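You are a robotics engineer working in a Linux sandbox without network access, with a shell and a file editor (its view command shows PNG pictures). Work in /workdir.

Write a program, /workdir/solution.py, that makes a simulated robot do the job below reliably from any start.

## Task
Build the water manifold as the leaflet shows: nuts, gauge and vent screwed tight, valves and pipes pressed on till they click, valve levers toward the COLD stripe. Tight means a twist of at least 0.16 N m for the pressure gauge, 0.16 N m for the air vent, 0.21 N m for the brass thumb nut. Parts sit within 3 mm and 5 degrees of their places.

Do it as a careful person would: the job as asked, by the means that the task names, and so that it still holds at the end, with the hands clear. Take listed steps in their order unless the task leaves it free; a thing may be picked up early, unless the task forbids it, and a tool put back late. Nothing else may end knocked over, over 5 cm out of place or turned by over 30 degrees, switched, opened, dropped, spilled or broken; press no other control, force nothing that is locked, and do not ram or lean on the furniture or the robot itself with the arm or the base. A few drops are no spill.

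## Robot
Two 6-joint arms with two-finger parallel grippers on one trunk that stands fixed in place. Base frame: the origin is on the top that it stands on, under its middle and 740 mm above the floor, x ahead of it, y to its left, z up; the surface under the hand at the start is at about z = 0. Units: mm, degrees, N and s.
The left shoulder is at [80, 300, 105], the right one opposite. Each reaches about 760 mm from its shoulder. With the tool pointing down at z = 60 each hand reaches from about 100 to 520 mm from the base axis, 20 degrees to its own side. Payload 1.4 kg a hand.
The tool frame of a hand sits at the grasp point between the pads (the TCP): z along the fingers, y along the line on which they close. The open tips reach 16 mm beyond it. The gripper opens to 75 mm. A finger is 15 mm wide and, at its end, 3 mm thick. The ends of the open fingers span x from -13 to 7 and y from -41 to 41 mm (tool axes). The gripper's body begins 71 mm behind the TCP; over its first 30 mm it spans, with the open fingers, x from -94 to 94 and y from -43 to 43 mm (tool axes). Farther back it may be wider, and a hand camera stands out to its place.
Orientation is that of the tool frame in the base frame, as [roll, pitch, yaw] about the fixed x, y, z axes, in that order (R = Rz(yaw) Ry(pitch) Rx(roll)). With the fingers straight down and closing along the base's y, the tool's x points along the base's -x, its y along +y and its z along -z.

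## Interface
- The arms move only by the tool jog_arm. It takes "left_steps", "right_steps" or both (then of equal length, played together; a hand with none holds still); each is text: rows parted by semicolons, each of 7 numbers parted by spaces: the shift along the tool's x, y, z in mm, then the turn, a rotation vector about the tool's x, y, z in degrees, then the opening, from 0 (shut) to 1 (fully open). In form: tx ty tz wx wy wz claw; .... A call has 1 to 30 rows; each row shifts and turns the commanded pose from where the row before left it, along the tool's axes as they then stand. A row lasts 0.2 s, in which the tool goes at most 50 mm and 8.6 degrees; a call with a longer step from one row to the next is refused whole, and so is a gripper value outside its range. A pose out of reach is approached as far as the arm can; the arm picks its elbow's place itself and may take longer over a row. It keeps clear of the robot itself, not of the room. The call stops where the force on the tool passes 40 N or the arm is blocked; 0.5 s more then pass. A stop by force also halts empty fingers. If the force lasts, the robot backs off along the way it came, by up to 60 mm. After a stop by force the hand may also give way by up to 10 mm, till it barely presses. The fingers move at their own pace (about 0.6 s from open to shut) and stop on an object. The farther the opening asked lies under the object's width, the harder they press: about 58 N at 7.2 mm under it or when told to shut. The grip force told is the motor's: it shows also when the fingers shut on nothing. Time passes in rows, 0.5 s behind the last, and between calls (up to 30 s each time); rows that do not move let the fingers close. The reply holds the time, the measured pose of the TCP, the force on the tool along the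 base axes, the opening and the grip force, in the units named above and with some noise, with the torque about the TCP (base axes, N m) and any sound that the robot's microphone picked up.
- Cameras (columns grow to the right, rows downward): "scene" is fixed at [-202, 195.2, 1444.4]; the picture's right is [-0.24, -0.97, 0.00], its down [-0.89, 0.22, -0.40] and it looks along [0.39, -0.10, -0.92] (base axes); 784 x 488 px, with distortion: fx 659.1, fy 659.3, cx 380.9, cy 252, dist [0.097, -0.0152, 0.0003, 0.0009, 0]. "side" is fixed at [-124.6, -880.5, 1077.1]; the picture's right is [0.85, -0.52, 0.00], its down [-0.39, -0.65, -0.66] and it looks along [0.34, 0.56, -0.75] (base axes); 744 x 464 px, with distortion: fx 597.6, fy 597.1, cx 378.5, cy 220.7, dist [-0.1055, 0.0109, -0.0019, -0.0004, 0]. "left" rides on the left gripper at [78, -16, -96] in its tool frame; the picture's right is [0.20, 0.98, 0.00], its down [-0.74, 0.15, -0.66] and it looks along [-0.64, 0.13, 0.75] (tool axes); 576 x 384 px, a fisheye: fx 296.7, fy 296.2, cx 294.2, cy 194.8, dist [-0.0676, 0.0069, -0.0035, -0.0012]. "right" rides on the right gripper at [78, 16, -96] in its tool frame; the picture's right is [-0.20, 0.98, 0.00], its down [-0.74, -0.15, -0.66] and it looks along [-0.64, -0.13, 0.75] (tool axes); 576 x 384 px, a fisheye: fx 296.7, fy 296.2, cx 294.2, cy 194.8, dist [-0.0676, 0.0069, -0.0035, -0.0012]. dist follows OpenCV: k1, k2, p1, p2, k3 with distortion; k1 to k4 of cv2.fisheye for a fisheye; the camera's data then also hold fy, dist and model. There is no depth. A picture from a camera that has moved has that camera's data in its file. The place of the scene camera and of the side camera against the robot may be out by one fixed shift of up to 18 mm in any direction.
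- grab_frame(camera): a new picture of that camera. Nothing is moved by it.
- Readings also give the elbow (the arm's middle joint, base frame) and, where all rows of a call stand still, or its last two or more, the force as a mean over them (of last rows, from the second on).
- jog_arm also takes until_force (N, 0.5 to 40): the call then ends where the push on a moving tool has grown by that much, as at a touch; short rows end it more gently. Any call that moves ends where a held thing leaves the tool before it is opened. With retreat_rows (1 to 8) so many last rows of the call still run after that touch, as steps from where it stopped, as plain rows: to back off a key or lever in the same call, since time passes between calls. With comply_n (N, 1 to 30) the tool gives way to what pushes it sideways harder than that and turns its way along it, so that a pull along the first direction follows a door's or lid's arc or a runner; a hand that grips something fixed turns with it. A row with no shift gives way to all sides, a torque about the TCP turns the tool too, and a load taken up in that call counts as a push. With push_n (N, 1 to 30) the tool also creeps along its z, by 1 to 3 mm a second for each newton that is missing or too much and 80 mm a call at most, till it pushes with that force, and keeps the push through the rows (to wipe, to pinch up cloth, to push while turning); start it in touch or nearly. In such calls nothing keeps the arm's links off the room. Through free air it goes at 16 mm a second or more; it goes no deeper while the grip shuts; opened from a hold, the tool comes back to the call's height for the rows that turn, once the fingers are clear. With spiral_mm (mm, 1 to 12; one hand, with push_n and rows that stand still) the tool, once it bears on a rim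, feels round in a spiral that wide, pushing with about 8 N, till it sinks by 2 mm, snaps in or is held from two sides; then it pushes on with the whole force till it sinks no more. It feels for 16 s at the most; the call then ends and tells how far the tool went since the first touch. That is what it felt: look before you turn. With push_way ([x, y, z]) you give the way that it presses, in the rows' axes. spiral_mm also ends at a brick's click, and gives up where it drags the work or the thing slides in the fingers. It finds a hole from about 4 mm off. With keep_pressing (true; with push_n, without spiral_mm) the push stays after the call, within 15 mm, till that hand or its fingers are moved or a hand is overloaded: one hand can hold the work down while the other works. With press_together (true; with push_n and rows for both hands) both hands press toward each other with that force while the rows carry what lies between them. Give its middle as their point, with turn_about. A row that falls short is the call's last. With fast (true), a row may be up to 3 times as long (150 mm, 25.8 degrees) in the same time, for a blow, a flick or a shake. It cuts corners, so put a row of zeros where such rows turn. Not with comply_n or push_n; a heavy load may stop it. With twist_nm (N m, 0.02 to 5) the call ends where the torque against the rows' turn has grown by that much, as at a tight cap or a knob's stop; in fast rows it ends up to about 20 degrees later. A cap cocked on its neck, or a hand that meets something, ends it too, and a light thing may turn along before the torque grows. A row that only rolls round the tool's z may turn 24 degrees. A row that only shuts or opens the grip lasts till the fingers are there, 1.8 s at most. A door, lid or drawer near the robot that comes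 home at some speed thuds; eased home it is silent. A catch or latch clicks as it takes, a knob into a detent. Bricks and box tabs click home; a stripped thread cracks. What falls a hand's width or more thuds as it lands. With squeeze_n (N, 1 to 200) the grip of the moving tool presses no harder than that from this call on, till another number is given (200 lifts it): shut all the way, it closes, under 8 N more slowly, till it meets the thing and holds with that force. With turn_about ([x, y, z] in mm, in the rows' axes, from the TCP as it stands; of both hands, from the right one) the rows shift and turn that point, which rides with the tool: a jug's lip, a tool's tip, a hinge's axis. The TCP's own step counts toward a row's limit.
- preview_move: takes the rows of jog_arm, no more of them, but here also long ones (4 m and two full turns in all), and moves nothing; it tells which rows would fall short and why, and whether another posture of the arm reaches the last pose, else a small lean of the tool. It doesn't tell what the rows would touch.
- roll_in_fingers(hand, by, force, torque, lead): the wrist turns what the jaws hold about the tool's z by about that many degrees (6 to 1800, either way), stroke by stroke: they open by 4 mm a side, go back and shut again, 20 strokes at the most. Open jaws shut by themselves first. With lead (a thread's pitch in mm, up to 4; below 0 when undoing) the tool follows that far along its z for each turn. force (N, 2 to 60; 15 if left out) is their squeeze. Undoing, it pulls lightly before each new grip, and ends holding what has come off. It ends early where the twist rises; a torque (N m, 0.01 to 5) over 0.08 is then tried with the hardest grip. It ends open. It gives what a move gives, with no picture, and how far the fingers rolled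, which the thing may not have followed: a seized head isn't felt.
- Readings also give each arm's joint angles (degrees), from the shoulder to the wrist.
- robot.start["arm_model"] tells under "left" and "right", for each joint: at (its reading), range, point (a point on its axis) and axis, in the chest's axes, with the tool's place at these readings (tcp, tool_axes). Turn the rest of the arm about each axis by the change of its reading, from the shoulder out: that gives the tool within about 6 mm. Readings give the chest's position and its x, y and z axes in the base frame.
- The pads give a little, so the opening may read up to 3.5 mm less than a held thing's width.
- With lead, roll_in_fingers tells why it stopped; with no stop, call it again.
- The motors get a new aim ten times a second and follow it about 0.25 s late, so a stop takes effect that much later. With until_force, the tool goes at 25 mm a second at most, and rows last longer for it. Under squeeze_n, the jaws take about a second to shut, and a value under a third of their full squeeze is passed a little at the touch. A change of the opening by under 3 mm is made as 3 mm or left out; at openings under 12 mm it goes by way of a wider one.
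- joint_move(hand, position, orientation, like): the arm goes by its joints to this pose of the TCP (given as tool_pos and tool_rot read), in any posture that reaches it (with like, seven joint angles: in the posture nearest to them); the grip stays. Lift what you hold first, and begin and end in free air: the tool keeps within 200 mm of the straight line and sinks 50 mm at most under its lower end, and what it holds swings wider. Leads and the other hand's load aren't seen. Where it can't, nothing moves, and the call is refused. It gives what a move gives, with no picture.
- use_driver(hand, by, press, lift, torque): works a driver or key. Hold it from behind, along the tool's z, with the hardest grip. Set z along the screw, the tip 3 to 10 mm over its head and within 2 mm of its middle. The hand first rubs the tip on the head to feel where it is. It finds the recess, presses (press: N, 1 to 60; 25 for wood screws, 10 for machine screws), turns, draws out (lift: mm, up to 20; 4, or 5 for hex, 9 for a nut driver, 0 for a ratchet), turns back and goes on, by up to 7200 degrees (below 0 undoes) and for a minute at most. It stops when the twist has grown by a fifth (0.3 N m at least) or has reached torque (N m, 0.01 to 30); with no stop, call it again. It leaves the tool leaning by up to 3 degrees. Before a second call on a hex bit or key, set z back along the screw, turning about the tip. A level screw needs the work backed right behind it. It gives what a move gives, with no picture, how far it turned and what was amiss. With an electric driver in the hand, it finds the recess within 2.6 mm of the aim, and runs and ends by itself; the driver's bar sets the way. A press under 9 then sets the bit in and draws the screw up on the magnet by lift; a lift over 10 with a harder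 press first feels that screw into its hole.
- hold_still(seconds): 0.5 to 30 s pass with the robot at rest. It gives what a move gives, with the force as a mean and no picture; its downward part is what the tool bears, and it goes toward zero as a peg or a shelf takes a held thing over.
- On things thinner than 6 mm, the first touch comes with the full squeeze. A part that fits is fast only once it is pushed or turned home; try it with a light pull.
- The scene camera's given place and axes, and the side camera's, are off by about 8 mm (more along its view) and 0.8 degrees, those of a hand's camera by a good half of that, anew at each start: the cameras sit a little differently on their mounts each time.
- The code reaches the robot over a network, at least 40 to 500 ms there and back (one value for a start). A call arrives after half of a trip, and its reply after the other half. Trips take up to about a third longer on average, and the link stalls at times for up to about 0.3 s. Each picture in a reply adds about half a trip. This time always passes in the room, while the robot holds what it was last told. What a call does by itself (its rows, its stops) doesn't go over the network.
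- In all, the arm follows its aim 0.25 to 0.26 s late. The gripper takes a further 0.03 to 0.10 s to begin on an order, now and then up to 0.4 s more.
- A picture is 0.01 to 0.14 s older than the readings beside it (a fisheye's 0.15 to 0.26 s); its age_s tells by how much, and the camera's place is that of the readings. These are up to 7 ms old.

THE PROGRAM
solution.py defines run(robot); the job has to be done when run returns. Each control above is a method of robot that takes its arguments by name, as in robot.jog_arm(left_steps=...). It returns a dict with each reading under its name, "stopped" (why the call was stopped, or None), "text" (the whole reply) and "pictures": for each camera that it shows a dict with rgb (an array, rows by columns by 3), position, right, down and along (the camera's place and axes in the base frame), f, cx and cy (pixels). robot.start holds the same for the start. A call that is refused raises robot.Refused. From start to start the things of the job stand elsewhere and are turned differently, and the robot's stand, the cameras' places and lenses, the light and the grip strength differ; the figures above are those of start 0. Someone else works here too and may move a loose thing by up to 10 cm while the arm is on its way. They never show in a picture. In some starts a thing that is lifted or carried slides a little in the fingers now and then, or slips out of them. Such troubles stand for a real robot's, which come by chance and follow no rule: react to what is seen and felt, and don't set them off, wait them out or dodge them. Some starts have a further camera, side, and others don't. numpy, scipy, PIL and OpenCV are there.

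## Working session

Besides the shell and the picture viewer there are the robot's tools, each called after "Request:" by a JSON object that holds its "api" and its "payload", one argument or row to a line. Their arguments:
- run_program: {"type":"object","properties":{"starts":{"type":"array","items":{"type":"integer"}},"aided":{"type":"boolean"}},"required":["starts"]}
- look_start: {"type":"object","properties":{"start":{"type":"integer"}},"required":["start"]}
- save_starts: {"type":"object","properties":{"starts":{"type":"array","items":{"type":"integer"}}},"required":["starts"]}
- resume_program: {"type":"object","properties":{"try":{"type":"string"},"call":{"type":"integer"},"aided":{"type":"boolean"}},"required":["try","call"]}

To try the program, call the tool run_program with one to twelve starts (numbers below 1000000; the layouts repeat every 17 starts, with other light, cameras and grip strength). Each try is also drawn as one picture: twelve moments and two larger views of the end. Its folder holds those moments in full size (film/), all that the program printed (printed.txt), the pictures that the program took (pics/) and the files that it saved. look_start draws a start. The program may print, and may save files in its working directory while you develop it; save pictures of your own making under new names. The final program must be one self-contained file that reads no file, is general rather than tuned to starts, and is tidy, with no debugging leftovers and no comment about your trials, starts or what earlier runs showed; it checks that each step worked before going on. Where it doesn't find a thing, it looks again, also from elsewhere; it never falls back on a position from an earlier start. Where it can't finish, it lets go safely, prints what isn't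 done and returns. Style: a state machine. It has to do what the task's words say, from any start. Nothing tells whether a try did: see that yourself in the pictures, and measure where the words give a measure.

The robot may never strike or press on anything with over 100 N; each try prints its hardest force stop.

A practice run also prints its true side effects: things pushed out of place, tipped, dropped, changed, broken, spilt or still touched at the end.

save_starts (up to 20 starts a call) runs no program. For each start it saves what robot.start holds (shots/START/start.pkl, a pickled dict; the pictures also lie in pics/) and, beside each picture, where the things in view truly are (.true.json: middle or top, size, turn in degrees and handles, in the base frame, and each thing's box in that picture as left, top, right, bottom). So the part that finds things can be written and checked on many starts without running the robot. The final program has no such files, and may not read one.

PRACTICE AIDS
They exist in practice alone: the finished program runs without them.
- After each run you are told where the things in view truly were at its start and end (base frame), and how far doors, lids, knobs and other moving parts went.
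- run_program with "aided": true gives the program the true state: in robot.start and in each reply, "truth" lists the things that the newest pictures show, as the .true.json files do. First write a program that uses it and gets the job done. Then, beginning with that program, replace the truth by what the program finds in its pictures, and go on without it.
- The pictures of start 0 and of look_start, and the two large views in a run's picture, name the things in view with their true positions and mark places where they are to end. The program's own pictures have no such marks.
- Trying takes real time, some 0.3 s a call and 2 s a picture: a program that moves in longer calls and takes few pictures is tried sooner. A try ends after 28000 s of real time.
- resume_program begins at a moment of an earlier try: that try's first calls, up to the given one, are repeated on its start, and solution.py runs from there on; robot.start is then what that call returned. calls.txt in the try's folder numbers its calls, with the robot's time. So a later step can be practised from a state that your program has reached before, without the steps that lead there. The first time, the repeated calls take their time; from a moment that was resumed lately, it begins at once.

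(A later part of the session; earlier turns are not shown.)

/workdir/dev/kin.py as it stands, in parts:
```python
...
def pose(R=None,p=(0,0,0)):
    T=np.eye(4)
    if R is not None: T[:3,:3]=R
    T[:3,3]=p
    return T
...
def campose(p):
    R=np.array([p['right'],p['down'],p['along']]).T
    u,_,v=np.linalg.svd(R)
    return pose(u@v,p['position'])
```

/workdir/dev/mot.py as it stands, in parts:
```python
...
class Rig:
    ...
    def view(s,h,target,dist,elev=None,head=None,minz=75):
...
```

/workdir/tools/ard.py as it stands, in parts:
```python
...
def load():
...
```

View /workdir/v/a.png

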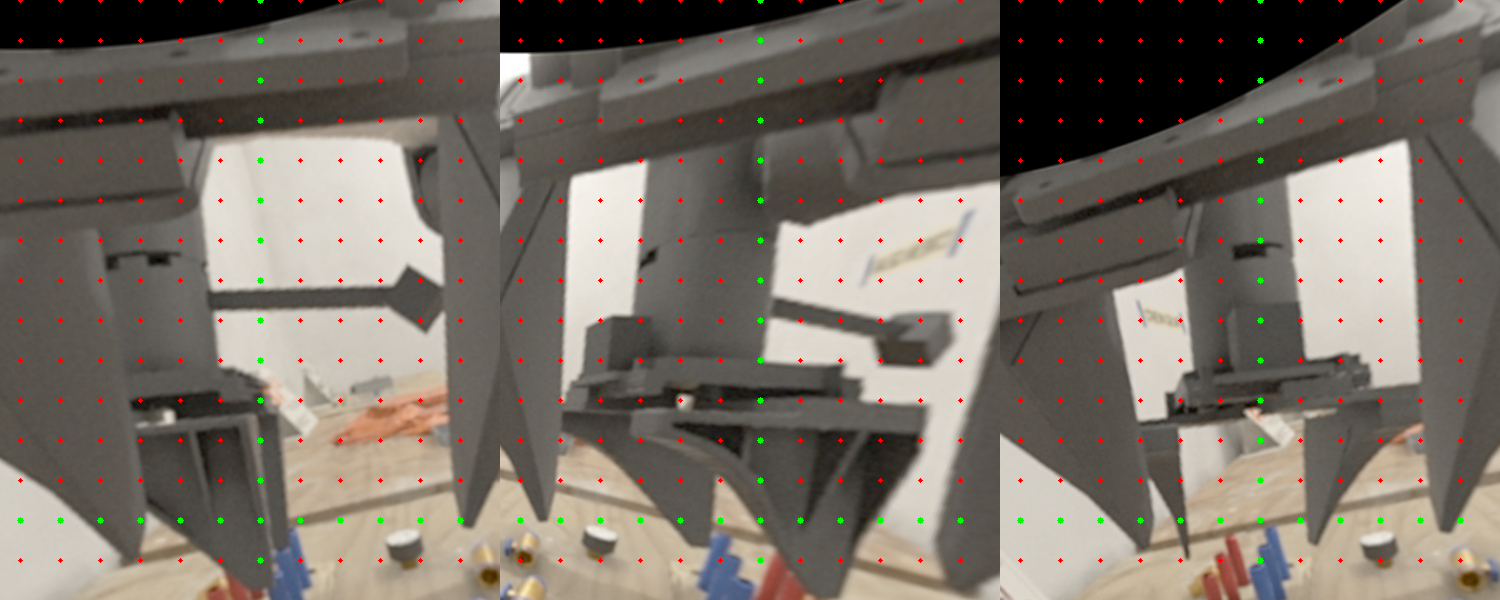

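```bash
mkdir -p /workdir/src && cd /workdir/src && cat > 01_geometry.py <<'E'
"""Builds the water manifold of the leaflet with two arms and their hand cameras.

Lengths are in mm and angles in degrees. A pose is a 4 x 4 matrix. World poses refer to the
table top; "read" poses are those that the robot reports and takes, which are a little off.
"""
import itertools
from dataclasses import dataclass, field

import cv2
import numpy as np
from scipy.spatial import ConvexHull
from scipy.spatial.transform import Rotation

cv2.setNumThreads(1)


# ---------------------------------------------------------------------------------- geometry

UP = np.array([0.0, 0.0, 1.0])


def norm(v):
    return np.linalg.norm(v, axis=-1)


def unit(v):
    v = np.asarray(v, float)
    return v / (norm(v)[..., None] + 1e-12)


def wrap(angle):
    return (angle + 180.0) % 360.0 - 180.0


def shift(x=0.0, y=0.0, z=0.0):
    T = np.zeros(np.broadcast(x, y, z).shape + (4, 4)) + np.eye(4)
    T[..., 0, 3], T[..., 1, 3], T[..., 2, 3] = x, y, z
    return T


def turn(axis, angle):
    """The pose turned about the x, y or z axis; an array of angles gives an array of poses."""
    i, j = {"x": (1, 2), "y": (2, 0), "z": (0, 1)}[axis]
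    a = np.radians(angle)
    T = np.zeros(np.shape(a) + (4, 4)) + np.eye(4)
    T[..., i, i] = T[..., j, j] = np.cos(a)
    T[..., j, i] = np.sin(a)
    T[..., i, j] = -T[..., j, i]
    return T


def twist(x):
    """The pose of a shift x[:3] and a rotation vector x[3:]."""
    T = shift(*x[:3])
    T[:3, :3] = cv2.Rodrigues(np.radians(np.asarray(x[3:], float)))[0]
    return T


def untwist(T):
    return np.r_[T[:3, 3], Rotation.from_matrix(T[:3, :3]).as_rotvec(degrees=True)]


def inv(T):
    out = np.zeros_like(T) + np.eye(4)
    out[..., :3, :3] = np.swapaxes(T[..., :3, :3], -1, -2)
    out[..., :3, 3:] = -out[..., :3, :3] @ T[..., :3, 3:]
    return out


def apply(T, points):
    """Points carried by a pose, or an array of points carried by each of many poses."""
    moved = np.asarray(points, float) @ np.swapaxes(T[..., :3, :3], -1, -2)
    return moved + (T[:3, 3] if T.ndim == 2 else T[..., None, :3, 3])


def gap(A, B):
    """Distance and angle between two poses."""
    d = untwist(inv(A) @ B)
    return norm(d[:3]), norm(d[3:])


def angle_between(a, b):
    return np.degrees(np.arccos(np.clip((unit(a) * unit(b)).sum(-1), -1.0, 1.0)))


def heading(v):
    return np.degrees(np.arctan2(v[..., 1], v[..., 0]))


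def turned_about(point, rotvec):
    """The world motion that turns things about a point."""
    return shift(*point) @ twist(np.r_[0, 0, 0, rotvec]) @ shift(*-np.asarray(point))


def swing(a, b):
    """The shortest rotation vector that takes direction a to direction b."""
    return unit(np.cross(a, b)) * angle_between(a, b)


def grid(*axes):
    return np.array(list(itertools.product(*axes)), float)


def ring(radius, z, count, centre=(0.0, 0.0), phase=0.0):
    a = np.radians(phase + np.arange(count) * 360.0 / count)
    return np.c_[centre[0] + radius * np.cos(a), centre[1] + radius * np.sin(a), np.full(count, z)]
E
cat > 02_arm.py <<'E'


# -------------------------------------------------------------------------------- kinematics

SIDE = {"left": 1, "right": -1}
LIMITS = np.array([[-148, 173], [-88, 118], [2, 175], [-88, 88], [2, 178], [-118, 118]], float)
UPPER_ARM, FOREARM, FOREARM_BEND = 264.0, np.hypot(245, 60), np.degrees(np.arctan2(60, 245))
WRIST_LINK = 73.9
TOOL = np.array([44.0, 0.0, 166.3])
HOME = np.array([0.0, 25.0, 75.0, 81.0, 90.0, 0.0])
LINK_MASSES = ((1, 1.3, (0, 0, 130)), (2, 1.0, (-50, 0, 130)), (3, 0.45, (0, 0, 50)),
               (4, 0.4, (0, 0, 20)), (5, 0.75, (5, 0, 75)))


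def shoulder(side):
    return np.array([60.0, 300.0 * side, 105.0])


def link_frames(side, q):
    """The poses of the six links and of the tool."""
    q = np.moveaxis(np.asarray(q, float), -1, 0)
    steps = (shift(*shoulder(side)) @ turn("z", -side * q[0]),
             shift(20) @ turn("y", q[1]),
             shift(z=UPPER_ARM) @ turn("y", q[2]),
             shift(-60, 0, 245) @ turn("y", q[3]),
             shift(z=WRIST_LINK) @ turn("x", -side * (q[4] - 90)),
             turn("z", -side * q[5]),
             shift(*TOOL))
    return list(itertools.accumulate(steps, np.matmul))


def forward(side, q):
    return link_frames(side, q)[-1]


def inverse(side, T):
    """The joint angles for tool poses; NaN where they are out of reach."""
    wrist = T[..., :3, 3] - T[..., :3, :3] @ TOOL - shoulder(side)
    azimuth = heading(wrist)
    R = turn("z", -azimuth) @ T
    lean = -np.degrees(np.arcsin(np.clip(R[..., 1, 2], -1, 1)))
    pitch = np.arctan2(R[..., 0, 2], R[..., 2, 2]) % (2 * np.pi)
    roll = heading((turn("x", -lean) @ turn("y", -np.degrees(pitch)) @ R)[..., 0])
    r = norm(wrist[..., :2]) - 20 - WRIST_LINK * np.sin(pitch)
    h = wrist[..., 2] - WRIST_LINK * np.cos(pitch)
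    cosine = (r * r + h * h - UPPER_ARM ** 2 - FOREARM ** 2) / (2 * UPPER_ARM * FOREARM)
    bend = np.arccos(np.where(np.abs(cosine) <= 1, cosine, np.nan))
    q2 = np.degrees(np.arctan2(r, h)
                    - np.arctan2(FOREARM * np.sin(bend), UPPER_ARM + FOREARM * np.cos(bend)))
    q3 = np.degrees(bend) + FOREARM_BEND
    return np.stack([-side * azimuth, q2, q3, np.degrees(pitch) - q2 - q3,
                     90 - side * lean, -side * roll], -1)


def margin(q):
    """How far the joints are from their nearest limit."""
    return np.nan_to_num(np.minimum(q - LIMITS[:, 0], LIMITS[:, 1] - q).min(-1), nan=-99.0)


def joint_axes(side, frames):
    signs = (-side, 1, 1, 1, -side, -side)
    return np.array([s * F[:3, k] for F, k, s in zip(frames, (2, 1, 1, 1, 0, 2), signs)])


def gravity_torque(side, q):
    frames = link_frames(side, q)
    axes, pivots = joint_axes(side, frames), np.array([F[:3, 3] for F in frames[:6]])
    torque = np.zeros(6)
    for link, mass, centre in LINK_MASSES:
        arm = (apply(frames[link], centre) - pivots)[:link + 1] / 1000
        torque[:link + 1] += 9.81 * mass * (arm[:, 1] * -axes[:link + 1, 0]
                                            + arm[:, 0] * axes[:link + 1, 1])
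    return torque
E
cat > 03_vision.py <<'E'


# ------------------------------------------------------------------------------------ vision

WOOD, GREY, BLACK, RED, BLUE, BRASS, COPPER = range(7)


def sigmoid(x):
    return 1 / (1 + np.exp(np.clip(-x, -30, 30)))


def wood_tone(pictures):
    """The table's tint and brightness, against which all colours are judged."""
    small = [cv2.GaussianBlur(rgb, (0, 0), 1.5)[::4, ::4].reshape(-1, 3) for rgb in pictures]
    r, g, b = np.log(np.vstack(small).astype(np.float32) + 4).T
    warmth = 0.5 * (r - g) - 0.86 * (b - g)
    wood = (g > 3.9) & (warmth > 0.17) & (warmth < 0.55) & (r - g < 0.35)
    return np.median(np.c_[r - g, b - g, g][wood if wood.any() else slice(None)], 0)


def classify(rgb, tone):
    """For each pixel, how likely each of the seven colours is."""
    r, g, b = np.moveaxis(np.log(cv2.GaussianBlur(rgb.astype(np.float32), (0, 0), 0.6) + 4), -1, 0)
    u, v, light = r - g - tone[0], b - g - tone[1], g - tone[2]
    cool, hue = -0.5 * u + 0.86 * v, np.degrees(np.arctan2(-v, u))
    warm = sigmoid((np.maximum(np.maximum(u, -v), 0.75 * (u - v)) - 0.25) / 0.04)
    red, brass = sigmoid((26 - hue) / 4), sigmoid((hue - 63) / 3)
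    blue = (1 - warm) * sigmoid((cool - 0.52) / 0.06)
    dark = sigmoid((-0.5 - light) / 0.1)
    rest = 1 - warm - blue
    neutral = rest * sigmoid((cool - 0.1 + 0.05 * dark) / 0.025)
    return np.stack([rest - neutral, neutral * (1 - dark), neutral * dark, warm * red, blue,
                     warm * brass, warm * (1 - red) * (1 - brass)], -1)


def sample(image, uv):
    """Bilinear values of an image at a two-dimensional array of pixel places."""
    uv = uv.astype(np.float32)
    return cv2.remap(image, uv[..., 0], uv[..., 1], cv2.INTER_LINEAR,
                     borderMode=cv2.BORDER_REPLICATE)


def given_pose(picture):
    u, _, v = np.linalg.svd(np.array([picture[k] for k in ("right", "down", "along")]).T)
    T = shift(*picture["position"])
    T[:3, :3] = u @ v
    return T


class View:
    """A picture with its lens, its pose and the bodies that hide things in it."""

    def __init__(self, picture, pose, tone):
        self.rgb, self.pose, self.cover = picture["rgb"], pose, []
        self.focal = np.array([picture["f"], picture.get("fy", picture["f"])])
        self.centre = np.array([picture["cx"], picture["cy"]])
        self.fisheye = picture.get("model") == "fisheye"
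        self.dist = np.array(picture.get("dist", [0] * 5), float)
        self.set_colours(classify(self.rgb, tone))

    def set_colours(self, chances):
        self.chances = (255 * chances + 0.5).clip(0, 255).astype(np.uint8)
        self.layers = [np.ascontiguousarray(c) for c in np.split(self.chances, [4], -1)]

    @property
    def eye(self):
        return self.pose[:3, 3]

    def pixel(self, X):
        """Pixel places of points in the camera's frame."""
        x, y, z, k = X[..., 0], X[..., 1], X[..., 2], self.dist
        if self.fisheye:
            r = np.hypot(x, y) + 1e-9
            t = np.arctan2(r, z)
            s = np.minimum(t * t, 2.0)
            gain = t * (1 + s * (k[0] + s * (k[1] + s * (k[2] + s * k[3])))) / r
            return np.stack([x * gain, y * gain], -1) * self.focal + self.centre
        x, y = x / np.maximum(z, 1e-3), y / np.maximum(z, 1e-3)
        s = np.minimum(x * x + y * y, 2.0)
        gain = 1 + s * (k[0] + s * (k[1] + s * k[4]))
        return np.stack([x * gain + 2 * k[2] * x * y + k[3] * (s + 2 * x * x),
                         y * gain + 2 * k[3] * x * y + k[2] * (s + 2 * y * y)],
                        -1) * self.focal + self.centre

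    def project(self, points):
        return self.pixel(apply(inv(self.pose), points))

    def rays(self, uv):
        """World directions through pixel places."""
        m, k = (np.asarray(uv, float) - self.centre) / self.focal, self.dist
        if self.fisheye:
            t = d = norm(m)[..., None] + 1e-9
            for _ in range(8):
                s = np.minimum(t * t, 2.0)
                t = d / (1 + s * (k[0] + s * (k[1] + s * (k[2] + s * k[3]))))
            X = np.concatenate([m / d * np.sin(t), np.cos(t)], -1)
        else:
            X = np.concatenate([m, np.ones_like(m[..., :1])], -1)
            for _ in range(12):
                X[..., :2] += (uv - self.pixel(X)) / self.focal
        return unit(X) @ self.pose[:3, :3].T

    def on_level(self, uv, z):
        d = self.rays(uv)
        return self.eye + d * ((z - self.eye[2]) / np.minimum(d[..., 2], -0.02))[..., None]

    def inside(self, uv, pad=3):
        height, width = self.rgb.shape[:2]
        ok = ((uv > pad) & (uv < np.array([width, height]) - 1 - pad)).all(-1)
        return ok & (norm(uv - self.centre) < 281 - pad) if self.fisheye else ok

    def colours(self, uv):
        return np.concatenate([sample(layer, uv) for layer in self.layers], -1) / np.float32(255)

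    def mask(self, bodies, grow=0):
        """The pixels that some bodies cover."""
        out = np.zeros(self.rgb.shape[:2], np.uint8)
        for solids, T in bodies:
            seen = inv(self.pose) @ T
            for solid in solids:
                for piece in solid.pieces:
                    X = apply(seen, piece)
                    X = X[X[:, 2] > 0.1 * norm(X)]
                    if len(X) > 2:
                        corners = cv2.convexHull(self.pixel(X).round().astype(np.int32))
                        cv2.fillConvexPoly(out, corners, 1)
        return cv2.dilate(out, np.ones((2 * grow + 1,) * 2, np.uint8)) > 0

    def edges(self, uv, outline, reach):
        """How far along its normal each outline point's edge lies, and how clear that edge is."""
        normal, rows = outline.normal, np.arange(len(uv))
        stride, width = max(1.0, reach / 10), 3
        half = int(np.ceil(reach / stride))
        along = (np.arange(-half - width, half + width) + 0.5) * stride
        chance = self.colours(uv[:, None] + normal[:, None] * along[:, None])
        inner = chance[rows, :, outline.inner]
        outer = np.where(outline.outer[:, None] < 0, 1 - inner,
                         0.7 * chance[rows, :, outline.outer] + 0.3 * (1 - inner))
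        total = np.pad(np.cumsum(inner - outer, 1), ((0, 0), (1, 0)))
        step = (2 * total[:, width:-width] - total[:, :-2 * width] - total[:, 2 * width:]) / (2 * width)
        offsets = np.arange(-half, half + 1) * stride
        best = np.argmax(step * np.exp(-0.5 * (offsets / reach) ** 2), 1)
        offset, clarity = offsets[best], np.clip(step[rows, best], 0, 1)
        if stride > 1:
            return offset, clarity
        along = offset[:, None] + np.arange(-3.5, 3.6, 0.5)
        shade = sample(self.rgb, uv[:, None] + normal[:, None] * along[..., None]).astype(float)
        change = shade[:, -5:].mean(1) - shade[:, :5].mean(1)
        profile = (shade * unit(change)[:, None]).sum(2)
        slope = profile[:, 3:] - profile[:, :-3]
        j = 2 + np.argmax(slope[:, 2:-2], 1)
        before, peak, after = slope[rows, j - 1], slope[rows, j], slope[rows, j + 1]
        fine = np.clip(0.5 * (before - after) / np.minimum(before - 2 * peak + after, -1e-6), -1, 1)
        contrast = norm(change) ** 2
        return offset + (j + fine) * 0.5 - 2.75, clarity * contrast / (contrast + 225)


class Solid:
    """A convex piece of one colour. Only traced pieces give edges to look for."""

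    def __init__(self, points, colour, traced=True):
        hull = ConvexHull(points)
        P = self.points = hull.points
        self.colour, self.traced = colour, traced
        _, first, face = np.unique(np.round(hull.equations, 4) + 0.0, axis=0,
                                   return_index=True, return_inverse=True)
        self.planes, self.triangles = hull.equations[first], P[hull.simplices]
        self.normals = hull.equations[:, :3]
        edges = np.array([(*np.delete(hull.simplices[i], k), face[i], face[j])
                          for i, near in enumerate(hull.neighbors) for k, j in enumerate(near)
                          if face[i] < face[j]])
        self.ends, self.faces = edges[:, :2], edges[:, 2:]
        self.middle = (P.min(0) + P.max(0)) / 2
        self.radius = norm(P - self.middle).max()
        self.pieces = self.cut(40.0)

    def cut(self, length):
        """The corners of slices no longer than the given length."""
        axis = np.ptp(self.points, axis=0).argmax()
        low, high = self.points[:, axis].min(), self.points[:, axis].max()
        count = int(np.ceil((high - low) / length))
        if count == 1:
            return [self.points]
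        a, b = self.points[self.ends[:, 0]], self.points[self.ends[:, 1]]
        span = (b - a)[:, axis] + 1e-9
        pieces = []
        for start, end in itertools.pairwise(np.linspace(low, high, count + 1)):
            t = np.clip((np.array([[start], [end]]) - a[:, axis]) / span, 0, 1)
            P = (a + (b - a) * t[..., None]).reshape(-1, 3)
            P = P[(P[:, axis] > start - 1e-3) & (P[:, axis] < end + 1e-3)]
            pieces.append(np.unique(P.round(2), axis=0))
        return pieces


def box(x, y, z, colour, traced=True):
    return Solid(grid(x, y, z), colour, traced)


def drum(width, z, colour, at=np.eye(4), sides=20, phase=0.0, traced=True):
    """A cylinder along z, or a cone if two widths are given."""
    widths = np.broadcast_to(width, 2) * (1.008 if sides > 8 else 1.0)
    points = np.vstack([ring(w / 2, level, sides, phase=phase) for w, level in zip(widths, z)])
    return Solid(apply(at, points), colour, traced)


def cast(bodies, eye, rays):
    """Depth, colour and body number of what each ray hits first."""
    depth, colour, owner = np.full(len(rays), 1e9), np.full(len(rays), -1), np.full(len(rays), -1)
    for number, (solids, T) in enumerate(bodies):
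        origin, d = (eye - T[:3, 3]) @ T[:3, :3], rays @ T[:3, :3]
        middles = np.array([s.middle for s in solids]) - origin
        spare = norm(middles) ** 2 - np.array([s.radius for s in solids]) ** 2
        near = (middles @ d.T > np.sqrt(np.maximum(spare, 0))[:, None]) | (spare < 0)[:, None]
        for k in np.flatnonzero(near.any(1)):
            planes, i = solids[k].planes, np.flatnonzero(near[k])
            slope = planes[:, :3] @ d[i].T
            t = -(planes[:, :3] @ origin + planes[:, 3])[:, None] / np.where(
                np.abs(slope) < 1e-12, 1e-12, slope)
            leaving = slope > -1e-12
            enter, leave = np.where(leaving, -1e9, t).max(0), np.where(leaving, t, 1e9).min(0)
            hit = (enter < leave) & (enter > 0) & (enter < depth[i])
            depth[i[hit]], colour[i[hit]], owner[i[hit]] = enter[hit], solids[k].colour, number
    return depth, colour, owner


@dataclass
class Outline:
    """Points of a body where two colours meet in a view, with their normals in the picture."""
    points: np.ndarray
    normal: np.ndarray
    inner: np.ndarray
    outer: np.ndarray


def trace(view, solids, T, others, spacing):
    seen = inv(view.pose) @ T
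    eye = inv(seen)[:3, 3]
    ends, owner = [], []
    for k, solid in enumerate(solids):
        if solid.traced:
            front = (solid.planes[:, :3] @ eye + solid.planes[:, 3] > 0)[solid.faces]
            ends.append(solid.points[solid.ends[front[:, 0] != front[:, 1]]])
            owner += [k] * len(ends[-1])
    a, b = np.moveaxis(np.vstack(ends), 1, 0)
    counts = np.radians(angle_between(a - eye, b - eye)) * view.focal[0] / spacing
    starts = np.r_[0, np.cumsum(counts)]
    marks = np.arange(0.5, starts[-1])
    edge = np.searchsorted(starts, marks) - 1
    P = a[edge] + (b - a)[edge] * ((marks - starts[edge]) / counts[edge])[:, None]
    X = apply(seen, P)
    uv = view.pixel(X)
    ok = view.inside(uv) & (X[:, 2] > 5)
    P, uv, depth, along, owner = P[ok], uv[ok], norm(X[ok]), (b - a)[edge[ok]], np.array(owner, int)[edge[ok]]
    out = unit(np.cross(P - eye, along))
    out *= np.sign(((P - np.array([s.middle for s in solids])[owner]) * out).sum(1))[:, None]
    normal = unit((view.pixel(apply(seen, P + along * 1e-3)) - uv)[:, ::-1] * [1, -1])
    normal *= np.sign(((view.pixel(apply(seen, P + out * 0.1)) - uv) * normal).sum(1))[:, None]
    pixel_size = (depth / view.focal[0])[:, None]
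    rays = unit(np.vstack([P + out * pixel_size * k - eye for k in (-0.15, -1.6, 0.9, 2.2)]))
    hits = cast([(solids, T), *view.cover, *others], view.eye, rays @ T[:3, :3].T)
    far, colour, body = (h.reshape(4, -1) for h in hits)
    inner = np.array([s.colour for s in solids])[owner]
    ok = ((body[0] == 0) & (far[0] > depth - 4) & (colour[0] == inner) & (colour[1] == inner)
          & (colour[2] != inner) & (colour[3] == colour[2]))
    return Outline(P[ok], normal[ok], inner[ok], colour[2][ok])


def outline_slopes(view, T, outline):
    """Pixel places of an outline, and how its points move along their normals with the pose."""
    seen = inv(view.pose) @ T
    X = apply(seen, outline.points)
    uv = view.pixel(X)
    G = np.stack([((view.pixel(X + 0.01 * seen[:3, k]) - uv) * outline.normal).sum(1) * 100
                  for k in range(3)], 1)
    return uv, np.c_[G, np.radians(np.cross(outline.points, G))]


@dataclass
class Fit:
    """A fitted pose, what the picture tells about it, and the share of edges that were found."""
    pose: np.ndarray
    information: np.ndarray
    score: float = 0.0
    count: int = 0


def belief(T, place, angle, axes=np.eye(4)):
    """The information matrix of spreads that are given along the axes of another pose."""
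    R = np.kron(np.eye(2), axes[:3, :3].T @ T[:3, :3])
    spreads = np.r_[np.broadcast_to(place, 3), np.broadcast_to(angle, 3)]
    return R.T @ np.diag(spreads ** -2.0) @ R


def fit(view, solids, T, prior, others=(), reaches=(8, 4, 2), anchor=None):
    """Moves a body from pose T until its outline lies on the picture's edges."""
    anchor = T if anchor is None else anchor
    for reach in reaches:
        outline = trace(view, solids, T, others, 4.5 if reach > 5 else 3.0)
        if len(outline.points) < 8:
            return Fit(T, np.zeros((6, 6)))
        for _ in range(2):
            uv, J = outline_slopes(view, T, outline)
            offset, clarity = view.edges(uv, outline, reach)
            clarity, x, away = clarity * (clarity > 0.15), np.zeros(6), untwist(inv(anchor) @ T)
            for scale in reach * np.array([0.6, 0.4, 0.25, 0.25]):
                weight = clarity / ((1 + ((offset - J @ x) / scale) ** 2) * max(1.0, scale)) ** 2
                information = (J.T * weight) @ J
                x = np.linalg.solve(information + prior, J.T @ (weight * offset) - prior @ away)
            T = T @ twist(x)
    found = np.minimum(2 * clarity, 1) * np.exp(-0.5 * ((offset - J @ x) / 0.9) ** 2)
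    return Fit(T, information, float(found.mean()), len(found))
E
python --version; python -c "import numpy,scipy,cv2;print(numpy.__version__,scipy.__version__,cv2.__version__)"
cat > /workdir/build.py <<'E'
import glob,sys
def build(extra=(),out='/workdir/solution.py'):
    s=''.join(open(f).read() for f in sorted(glob.glob('/workdir/src/[0-9]*.py'))+list(extra))
    open(out,'w').write(s)
if __name__=='__main__':
    build(out='/workdir/tools/S.py')
    if len(sys.argv)>1: build([] if sys.argv[1]=='final' else ['/workdir/exp/'+a+'.py' for a in sys.argv[1:]])
E
mkdir -p /workdir/exp; cd /workdir; python build.py; cd tools; cat > calfit.py <<'E'
import pickle,numpy as np
from S import *
from scipy.optimize import least_squares
np.set_printoptions(precision=2,suppress=True,linewidth=170)
O=pickle.load(open('plate3.pkl','rb')); G={}
def rd(r,h):
    T=shift(*r[h+'_tool_pos']); T[:3,:3]=Rotation.from_euler('xyz',r[h+'_tool_rot'],degrees=True).as_matrix(); return T
last={}
for o in O:
    k=(o['s'],o['h']); s=SIDE[o['h']]; o['q']=inverse(s,rd(o['r'],o['h'])); q1,b=last.get(k,(0,0)); b=np.clip(b-(o['q'][0]-q1)/.15,-1,1); last[k]=(o['q'][0],b); o['b']=b
    o['tau']=gravity_torque(s,o['q']); o['Tt']=o['T']@inv(o['C'])@inv(o['mount']); o['sg']=np.tanh((o['q']-inverse(s,o['cmd'][o['h']]))/.2)
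    if o['tag']!='early': G.setdefault(k,[]).append(o)
def model(s,q,tau,b,x,g):
    def raw(q,tau,b):
        sag=np.array([0,g[0],g[1],g[2],g[2],g[2]])*tau+g[3]*np.tanh(tau/.1)*[0,0,0,1,1,1]
        F=link_frames(s,q+x[:6]+sag+b*g[4]*np.eye(6)[0])
        return turned_about(shoulder(s),np.r_[x[9:11],0])@F[4]@twist(x[11:17])@inv(F[4])@F[6]
    T=raw(q,tau,b); T[:3,3]+=forward(s,HOME)[:3,3]-raw(HOME,tauH,0)[:3,3]+x[6:9]*[1,s,1]
    return T
tauH=gravity_torque(1,HOME); print(tauH)
SD=np.r_[.3,.6,.5,2.2,.7,1.8,4,4,4,.6,.6,.8,.8,.8,.12,.12,.12]
def err(Tt,M): return np.r_[Tt[:3,3]-M[:3,3],untwist(Tt@inv(M))[3:]]
g=np.array([.025,.085,0,.14,.15]); X={k:np.zeros(17) for k in G}
def res(k,x,g): return np.concatenate([err(o['Tt'],model(SIDE[k[1]],o['q'],o['tau'],o['b'],x,g))/[.4,.4,.4,.1,.1,.1] for o in G[k]]+[x/SD])
for it in range(3):
    H=np.zeros((5,5)); B=np.zeros(5); keep={}
    for k in G:
        r=res(k,X[k],g); A=np.stack([(res(k,X[k]+.01*e,g)-r)*100 for e in np.eye(17)],1); C=np.stack([(res(k,X[k],g+.001*e)-r)*1000 for e in np.eye(5)],1)
        P=np.linalg.pinv(A); keep[k]=(P,C,r); Cp=C-A@P@C; H+=Cp.T@Cp; B+=Cp.T@r
    dg=-np.linalg.solve(H,B); g=g+dg
    for k,(P,C,r) in keep.items(): X[k]-=P@(r+C@dg)
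print('g',g.round(3))
for k in G: print(k,X[k],np.sqrt((res(k,X[k],g)[:-17].reshape(-1,6)**2).mean(0))*[.4,.4,.4,.1,.1,.1])
A=np.array(list(X.values())); print(A.mean(0),A.std(0),sep='\n')
E
python calfit.py
```

```text
Python 3.13.15
2.3.5 1.16.1 4.12.0
[ 0.    8.77  5.23 -0.07  0.    0.  ]
g [ 0.02  0.13 -0.05  0.14  0.13]
(17, 'left') [-0.63  0.45 -0.09 -2.56 -0.72 -0.51 -1.97  1.42 -1.89 -0.11 -1.1  -0.46  0.73 -0.45  0.02 -0.01  0.  ] [0.44 0.32 0.32 0.14 0.14 0.09]
(17, 'right') [ 0.27  0.87  0.33  0.61 -0.02  1.17  1.87  0.83 -2.26  0.16 -1.05  0.27  0.78 -0.79 -0.    0.08  0.01] [0.39 0.35 0.28 0.06 0.17 0.06]
(19, 'left') [-0.1  -0.36 -0.24  0.33  0.43 -1.75 -0.3   1.37 -0.89  0.26 -0.14 -0.51 -0.35 -1.41 -0.01 -0.06  0.01] [0.29 0.25 0.26 0.13 0.07 0.06]
(19, 'right') [-0.39 -0.15  0.12  0.05 -0.97  3.25  0.22  0.94 -0.65 -0.34 -0.23 -1.05 -0.12 -1.12 -0.03 -0.04  0.01] [0.4  0.36 0.26 0.08 0.12 0.08]
(32, 'left') [-0.13 -0.14 -0.31 -1.63  0.44 -1.05 -0.41  1.54 -1.52  0.11 -0.33 -0.71 -0.64 -1.16 -0.01 -0.01  0.  ] [0.27 0.24 0.3  0.17 0.06 0.08]
(32, 'right') [-0.04  0.54  0.24  2.63  0.24 -0.14  0.1   0.56 -1.95 -0.   -0.92 -0.74  0.85 -1.34  0.01 -0.04 -0.  ] [0.45 0.34 0.33 0.11 0.08 0.06]
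(33, 'left') [-0.13  0.22 -0.23 -0.56 -0.63 -1.01 -0.05 -0.19 -1.01  0.06 -0.82  0.58  0.65 -2.17  0.02  0.1   0.  ] [0.29 0.29 0.3  0.12 0.1  0.06]
(33, 'right') [-0.18  0.1  -0.41  1.36 -0.41  1.44  0.17  0.58 -0.19 -0.32 -0.3  -0.12  0.25 -0.92 -0.01 -0.01  0.01] [0.35 0.31 0.28 0.07 0.07 0.05]
[-0.17  0.19 -0.08  0.03 -0.21  0.17 -0.05  0.88 -1.3  -0.02 -0.61 -0.34  0.27 -1.17 -0.    0.    0.01]
[0.24 0.39 0.25 1.53 0.52 1.55 0.98 0.54 0.68 0.2  0.37 0.51 0.54 0.48 0.02 0.05 0.  ]
```

```bash
cd /workdir/src && cat >> 02_arm.py <<'E'


class Arm:
    """An arm as it truly is: its joints' zeros, its stand and its tool's length are a little off."""

    USUAL = np.array([-0.15, 0.2, -0.1, 0, -0.2, 0.15, 0, 0.9, -1.3, 0, -0.6, -1.2])
    SPREAD = np.array([0.35, 0.6, 0.45, 2.3, 0.8, 1.8, 1.5, 1.2, 1.5, 0.4, 0.55, 0.7])
    FLEX = np.array([0, 0.02, 0.13, 0, 0, 0])
    PLAY = np.array([0.13, 0, 0, 0.14, 0.14, 0.14])

    def __init__(self, side, errors=USUAL):
        self.side, self.tip = side, shift(z=errors[11])
        self.zeros = errors[:6] + self.sag(HOME, 0.0)
        tilt = turned_about(shoulder(side), np.r_[errors[9:11], 0])
        astray = tilt @ forward(side, HOME + self.zeros) @ self.tip - forward(side, HOME)
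        self.stand = shift(*(errors[6:9] * [1, side, 1] - astray[:3, 3])) @ tilt
        self.offsets = errors[:6]

    def sag(self, q, slack):
        """How far the links lie from their motors; slack is the first joint's, from -1 to 1."""
        torque = gravity_torque(self.side, q)
        return self.FLEX * torque + self.PLAY * np.r_[slack, np.tanh(torque[1:] / 0.1)]

    def frames(self, q):
        """World poses of the links and the tool for many joint readings, good for planning."""
        return [self.stand @ F for F in link_frames(self.side, q + self.zeros)]

    def solve(self, T):
        """Joint readings for many world poses of the tool, good for planning."""
        return inverse(self.side, inv(self.stand) @ T @ inv(self.tip)) - self.zeros

    def tool(self, q, slack=0.0):
        return self.stand @ forward(self.side, q + self.offsets + self.sag(q, slack)) @ self.tip

    def exact(self, T, slack=0.0):
        q = self.solve(T)
        return q + self.zeros - self.offsets - self.sag(q, slack)
E
cat > 04_parts.py <<'E'


# ------------------------------------------------------------------------------------- parts

ALONG_X, ALONG_Y = turn("y", 90), turn("x", -90)
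SADDLE_X, BAR_Y, BAR_Z = 128.0, 37.5, 13.0


def plate_solids():
    """The plate's x runs toward the inlets and its y toward the HOT stripe."""
    solids = [box((-169.5, 169.5), (-77.8, 77.8), (2, 3), GREY),
              box((-95, 95), (59.1, 75), (3, 3.3), RED),
              box((-95, 95), (-75, -59.1), (3, 3.3), BLUE)]
    for x in (-SADDLE_X, SADDLE_X):
        def prism(section):
            return Solid([(x + dx, y, z) for dx in (-10.9, 10.9) for y, z in section], BLACK)

        solids += [box((x - 10.9, x + 10.9), (-61.8, 61.8), (3, BAR_Z), BLACK),
                   prism([(s * y, z) for s in (-1, 1) for y, z in ((23.6, 13), (23.6, 33), (19.6, 37))]),
                   drum(8, (37, 67), GREY, shift(x))]
        for s in (-1, 1):
            post = (51.4, 13), (51.4, 33), (55.5, 37), (61.8, 37), (61.8, 13)
            solids.append(prism([(s * y, z) for y, z in post]))
            solids += [box((x + k * 12, x + k * 15.8), (s * 56.3, s * 61.8), (27, 46.7), BLACK)
                       for k in (-1, 1)]
    return solids


FINGER_SECTIONS = ((16, 5.0, 5.8, -4.0, 0.0, 2.8), (12.5, 8.5, 5.6, -9.6, 0.2, 3.8),
                   (-8.4, 10.3, 5.4, -27.7, 0.8, 7.5), (-21.2, 6.0, 5.6, -39.7, 1.8, 12.3),
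                   (-48, 6.1, 5.5, -63.9, 3.5, 23.8), (-62, 8.0, 7.5, -70.0, 3.5, 45.0))


def finger_corners(opening, s):
    """The four corners of each section of one finger, in the tool's frame."""
    return np.array([[(front, s * (opening / 2 + inner), z), (edge, s * (opening / 2 + outer), z),
                      (back, s * (opening / 2 + inner + 2), z), (back, s * (opening / 2 + inner), z)]
                     for z, front, edge, back, inner, outer in FINGER_SECTIONS])


def gripper_solids(opening):
    solids = [box((-94, 2), (-48, 48), (-100, -60), BLACK, traced=False)]
    for s in (-1, 1):
        solids += [Solid(np.vstack(pair), BLACK, traced=k < 4)
                   for k, pair in enumerate(itertools.pairwise(finger_corners(opening, s)))]
    return solids
E
cd ../tools && cat > calfit2.py <<'E'
exec(open('calfit.py').read().split('def model')[0])
def err(Tt,M): return np.r_[Tt[:3,3]-M[:3,3],untwist(Tt@inv(M))[3:]]
X=[]
for k,g in G.items():
    def res(x):
        a=Arm(SIDE[k[1]],x); return np.concatenate([err(o['Tt'],a.tool(o['q'],o['b']))/[.4,.4,.4,.1,.1,.1] for o in g]+[(x-Arm.USUAL)/Arm.SPREAD])
    x=least_squares(res,Arm.USUAL).x; X.append(x); print(k,x,np.sqrt((res(x)[:-12].reshape(-1,6)**2).mean(0))*[.4,.4,.4,.1,.1,.1])
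    a=Arm(SIDE[k[1]],x); o=g[3]; T=a.tool(o['q']); assert np.abs(a.exact(T)-o['q']).max()<.1,(a.exact(T),o['q'])
print(np.mean(X,0),np.std(X,0))
E
python ../build.py; python calfit2.py; python - <<'E'
import pickle; print({k:round(v,1) for k,v in pickle.load(open('finger.pkl','rb'))[0].items() if k in 'kc'})
E
```

```text
(17, 'left') [-0.66  0.52 -0.21 -2.52 -0.69 -0.54 -1.74  1.15 -2.19 -0.17 -1.08 -0.67] [0.46 0.31 0.34 0.14 0.14 0.09]
(17, 'right') [ 0.29  0.85  0.26  0.78 -0.09  1.2   1.69  0.95 -1.96  0.13 -1.11 -1.  ] [0.41 0.36 0.3  0.06 0.17 0.06]
(19, 'left') [-0.09 -0.28 -0.4   0.36  0.4  -1.73 -0.36  1.21 -0.77  0.27 -0.2  -1.62] [0.29 0.23 0.26 0.13 0.07 0.07]
(19, 'right') [-0.42  0.01 -0.03  0.02 -0.98  3.23  0.01  0.55 -0.74 -0.27 -0.24 -1.48] [0.4  0.38 0.27 0.09 0.12 0.08]
(32, 'left') [-0.08 -0.04 -0.46 -1.6   0.38 -0.99 -0.47  1.31 -1.21  0.17 -0.4  -1.43] [0.28 0.23 0.29 0.18 0.07 0.08]
(32, 'right') [ 0.03  0.68  0.09  2.59  0.12 -0.05  0.16  0.49 -1.33 -0.06 -1.05 -1.5 ] [0.45 0.35 0.36 0.12 0.08 0.06]
(33, 'left') [-0.17  0.16 -0.21 -0.41 -0.61 -1.07  0.28 -0.2  -1.21  0.   -0.82 -2.12] [0.29 0.28 0.34 0.13 0.1  0.07]
(33, 'right') [-0.17  0.14 -0.48  1.42 -0.45  1.46  0.09  0.43 -0.15 -0.28 -0.36 -1.14] [0.36 0.29 0.28 0.07 0.07 0.05]
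[-0.16  0.26 -0.18  0.08 -0.24  0.19 -0.04  0.74 -1.2  -0.03 -0.66 -1.37] [0.27 0.37 0.25 1.52 0.48 1.55 0.89 0.48 0.62 0.19 0.37 0.41]
{'k': np.float64(-0.3), 'c': np.float64(-2.7)}
```

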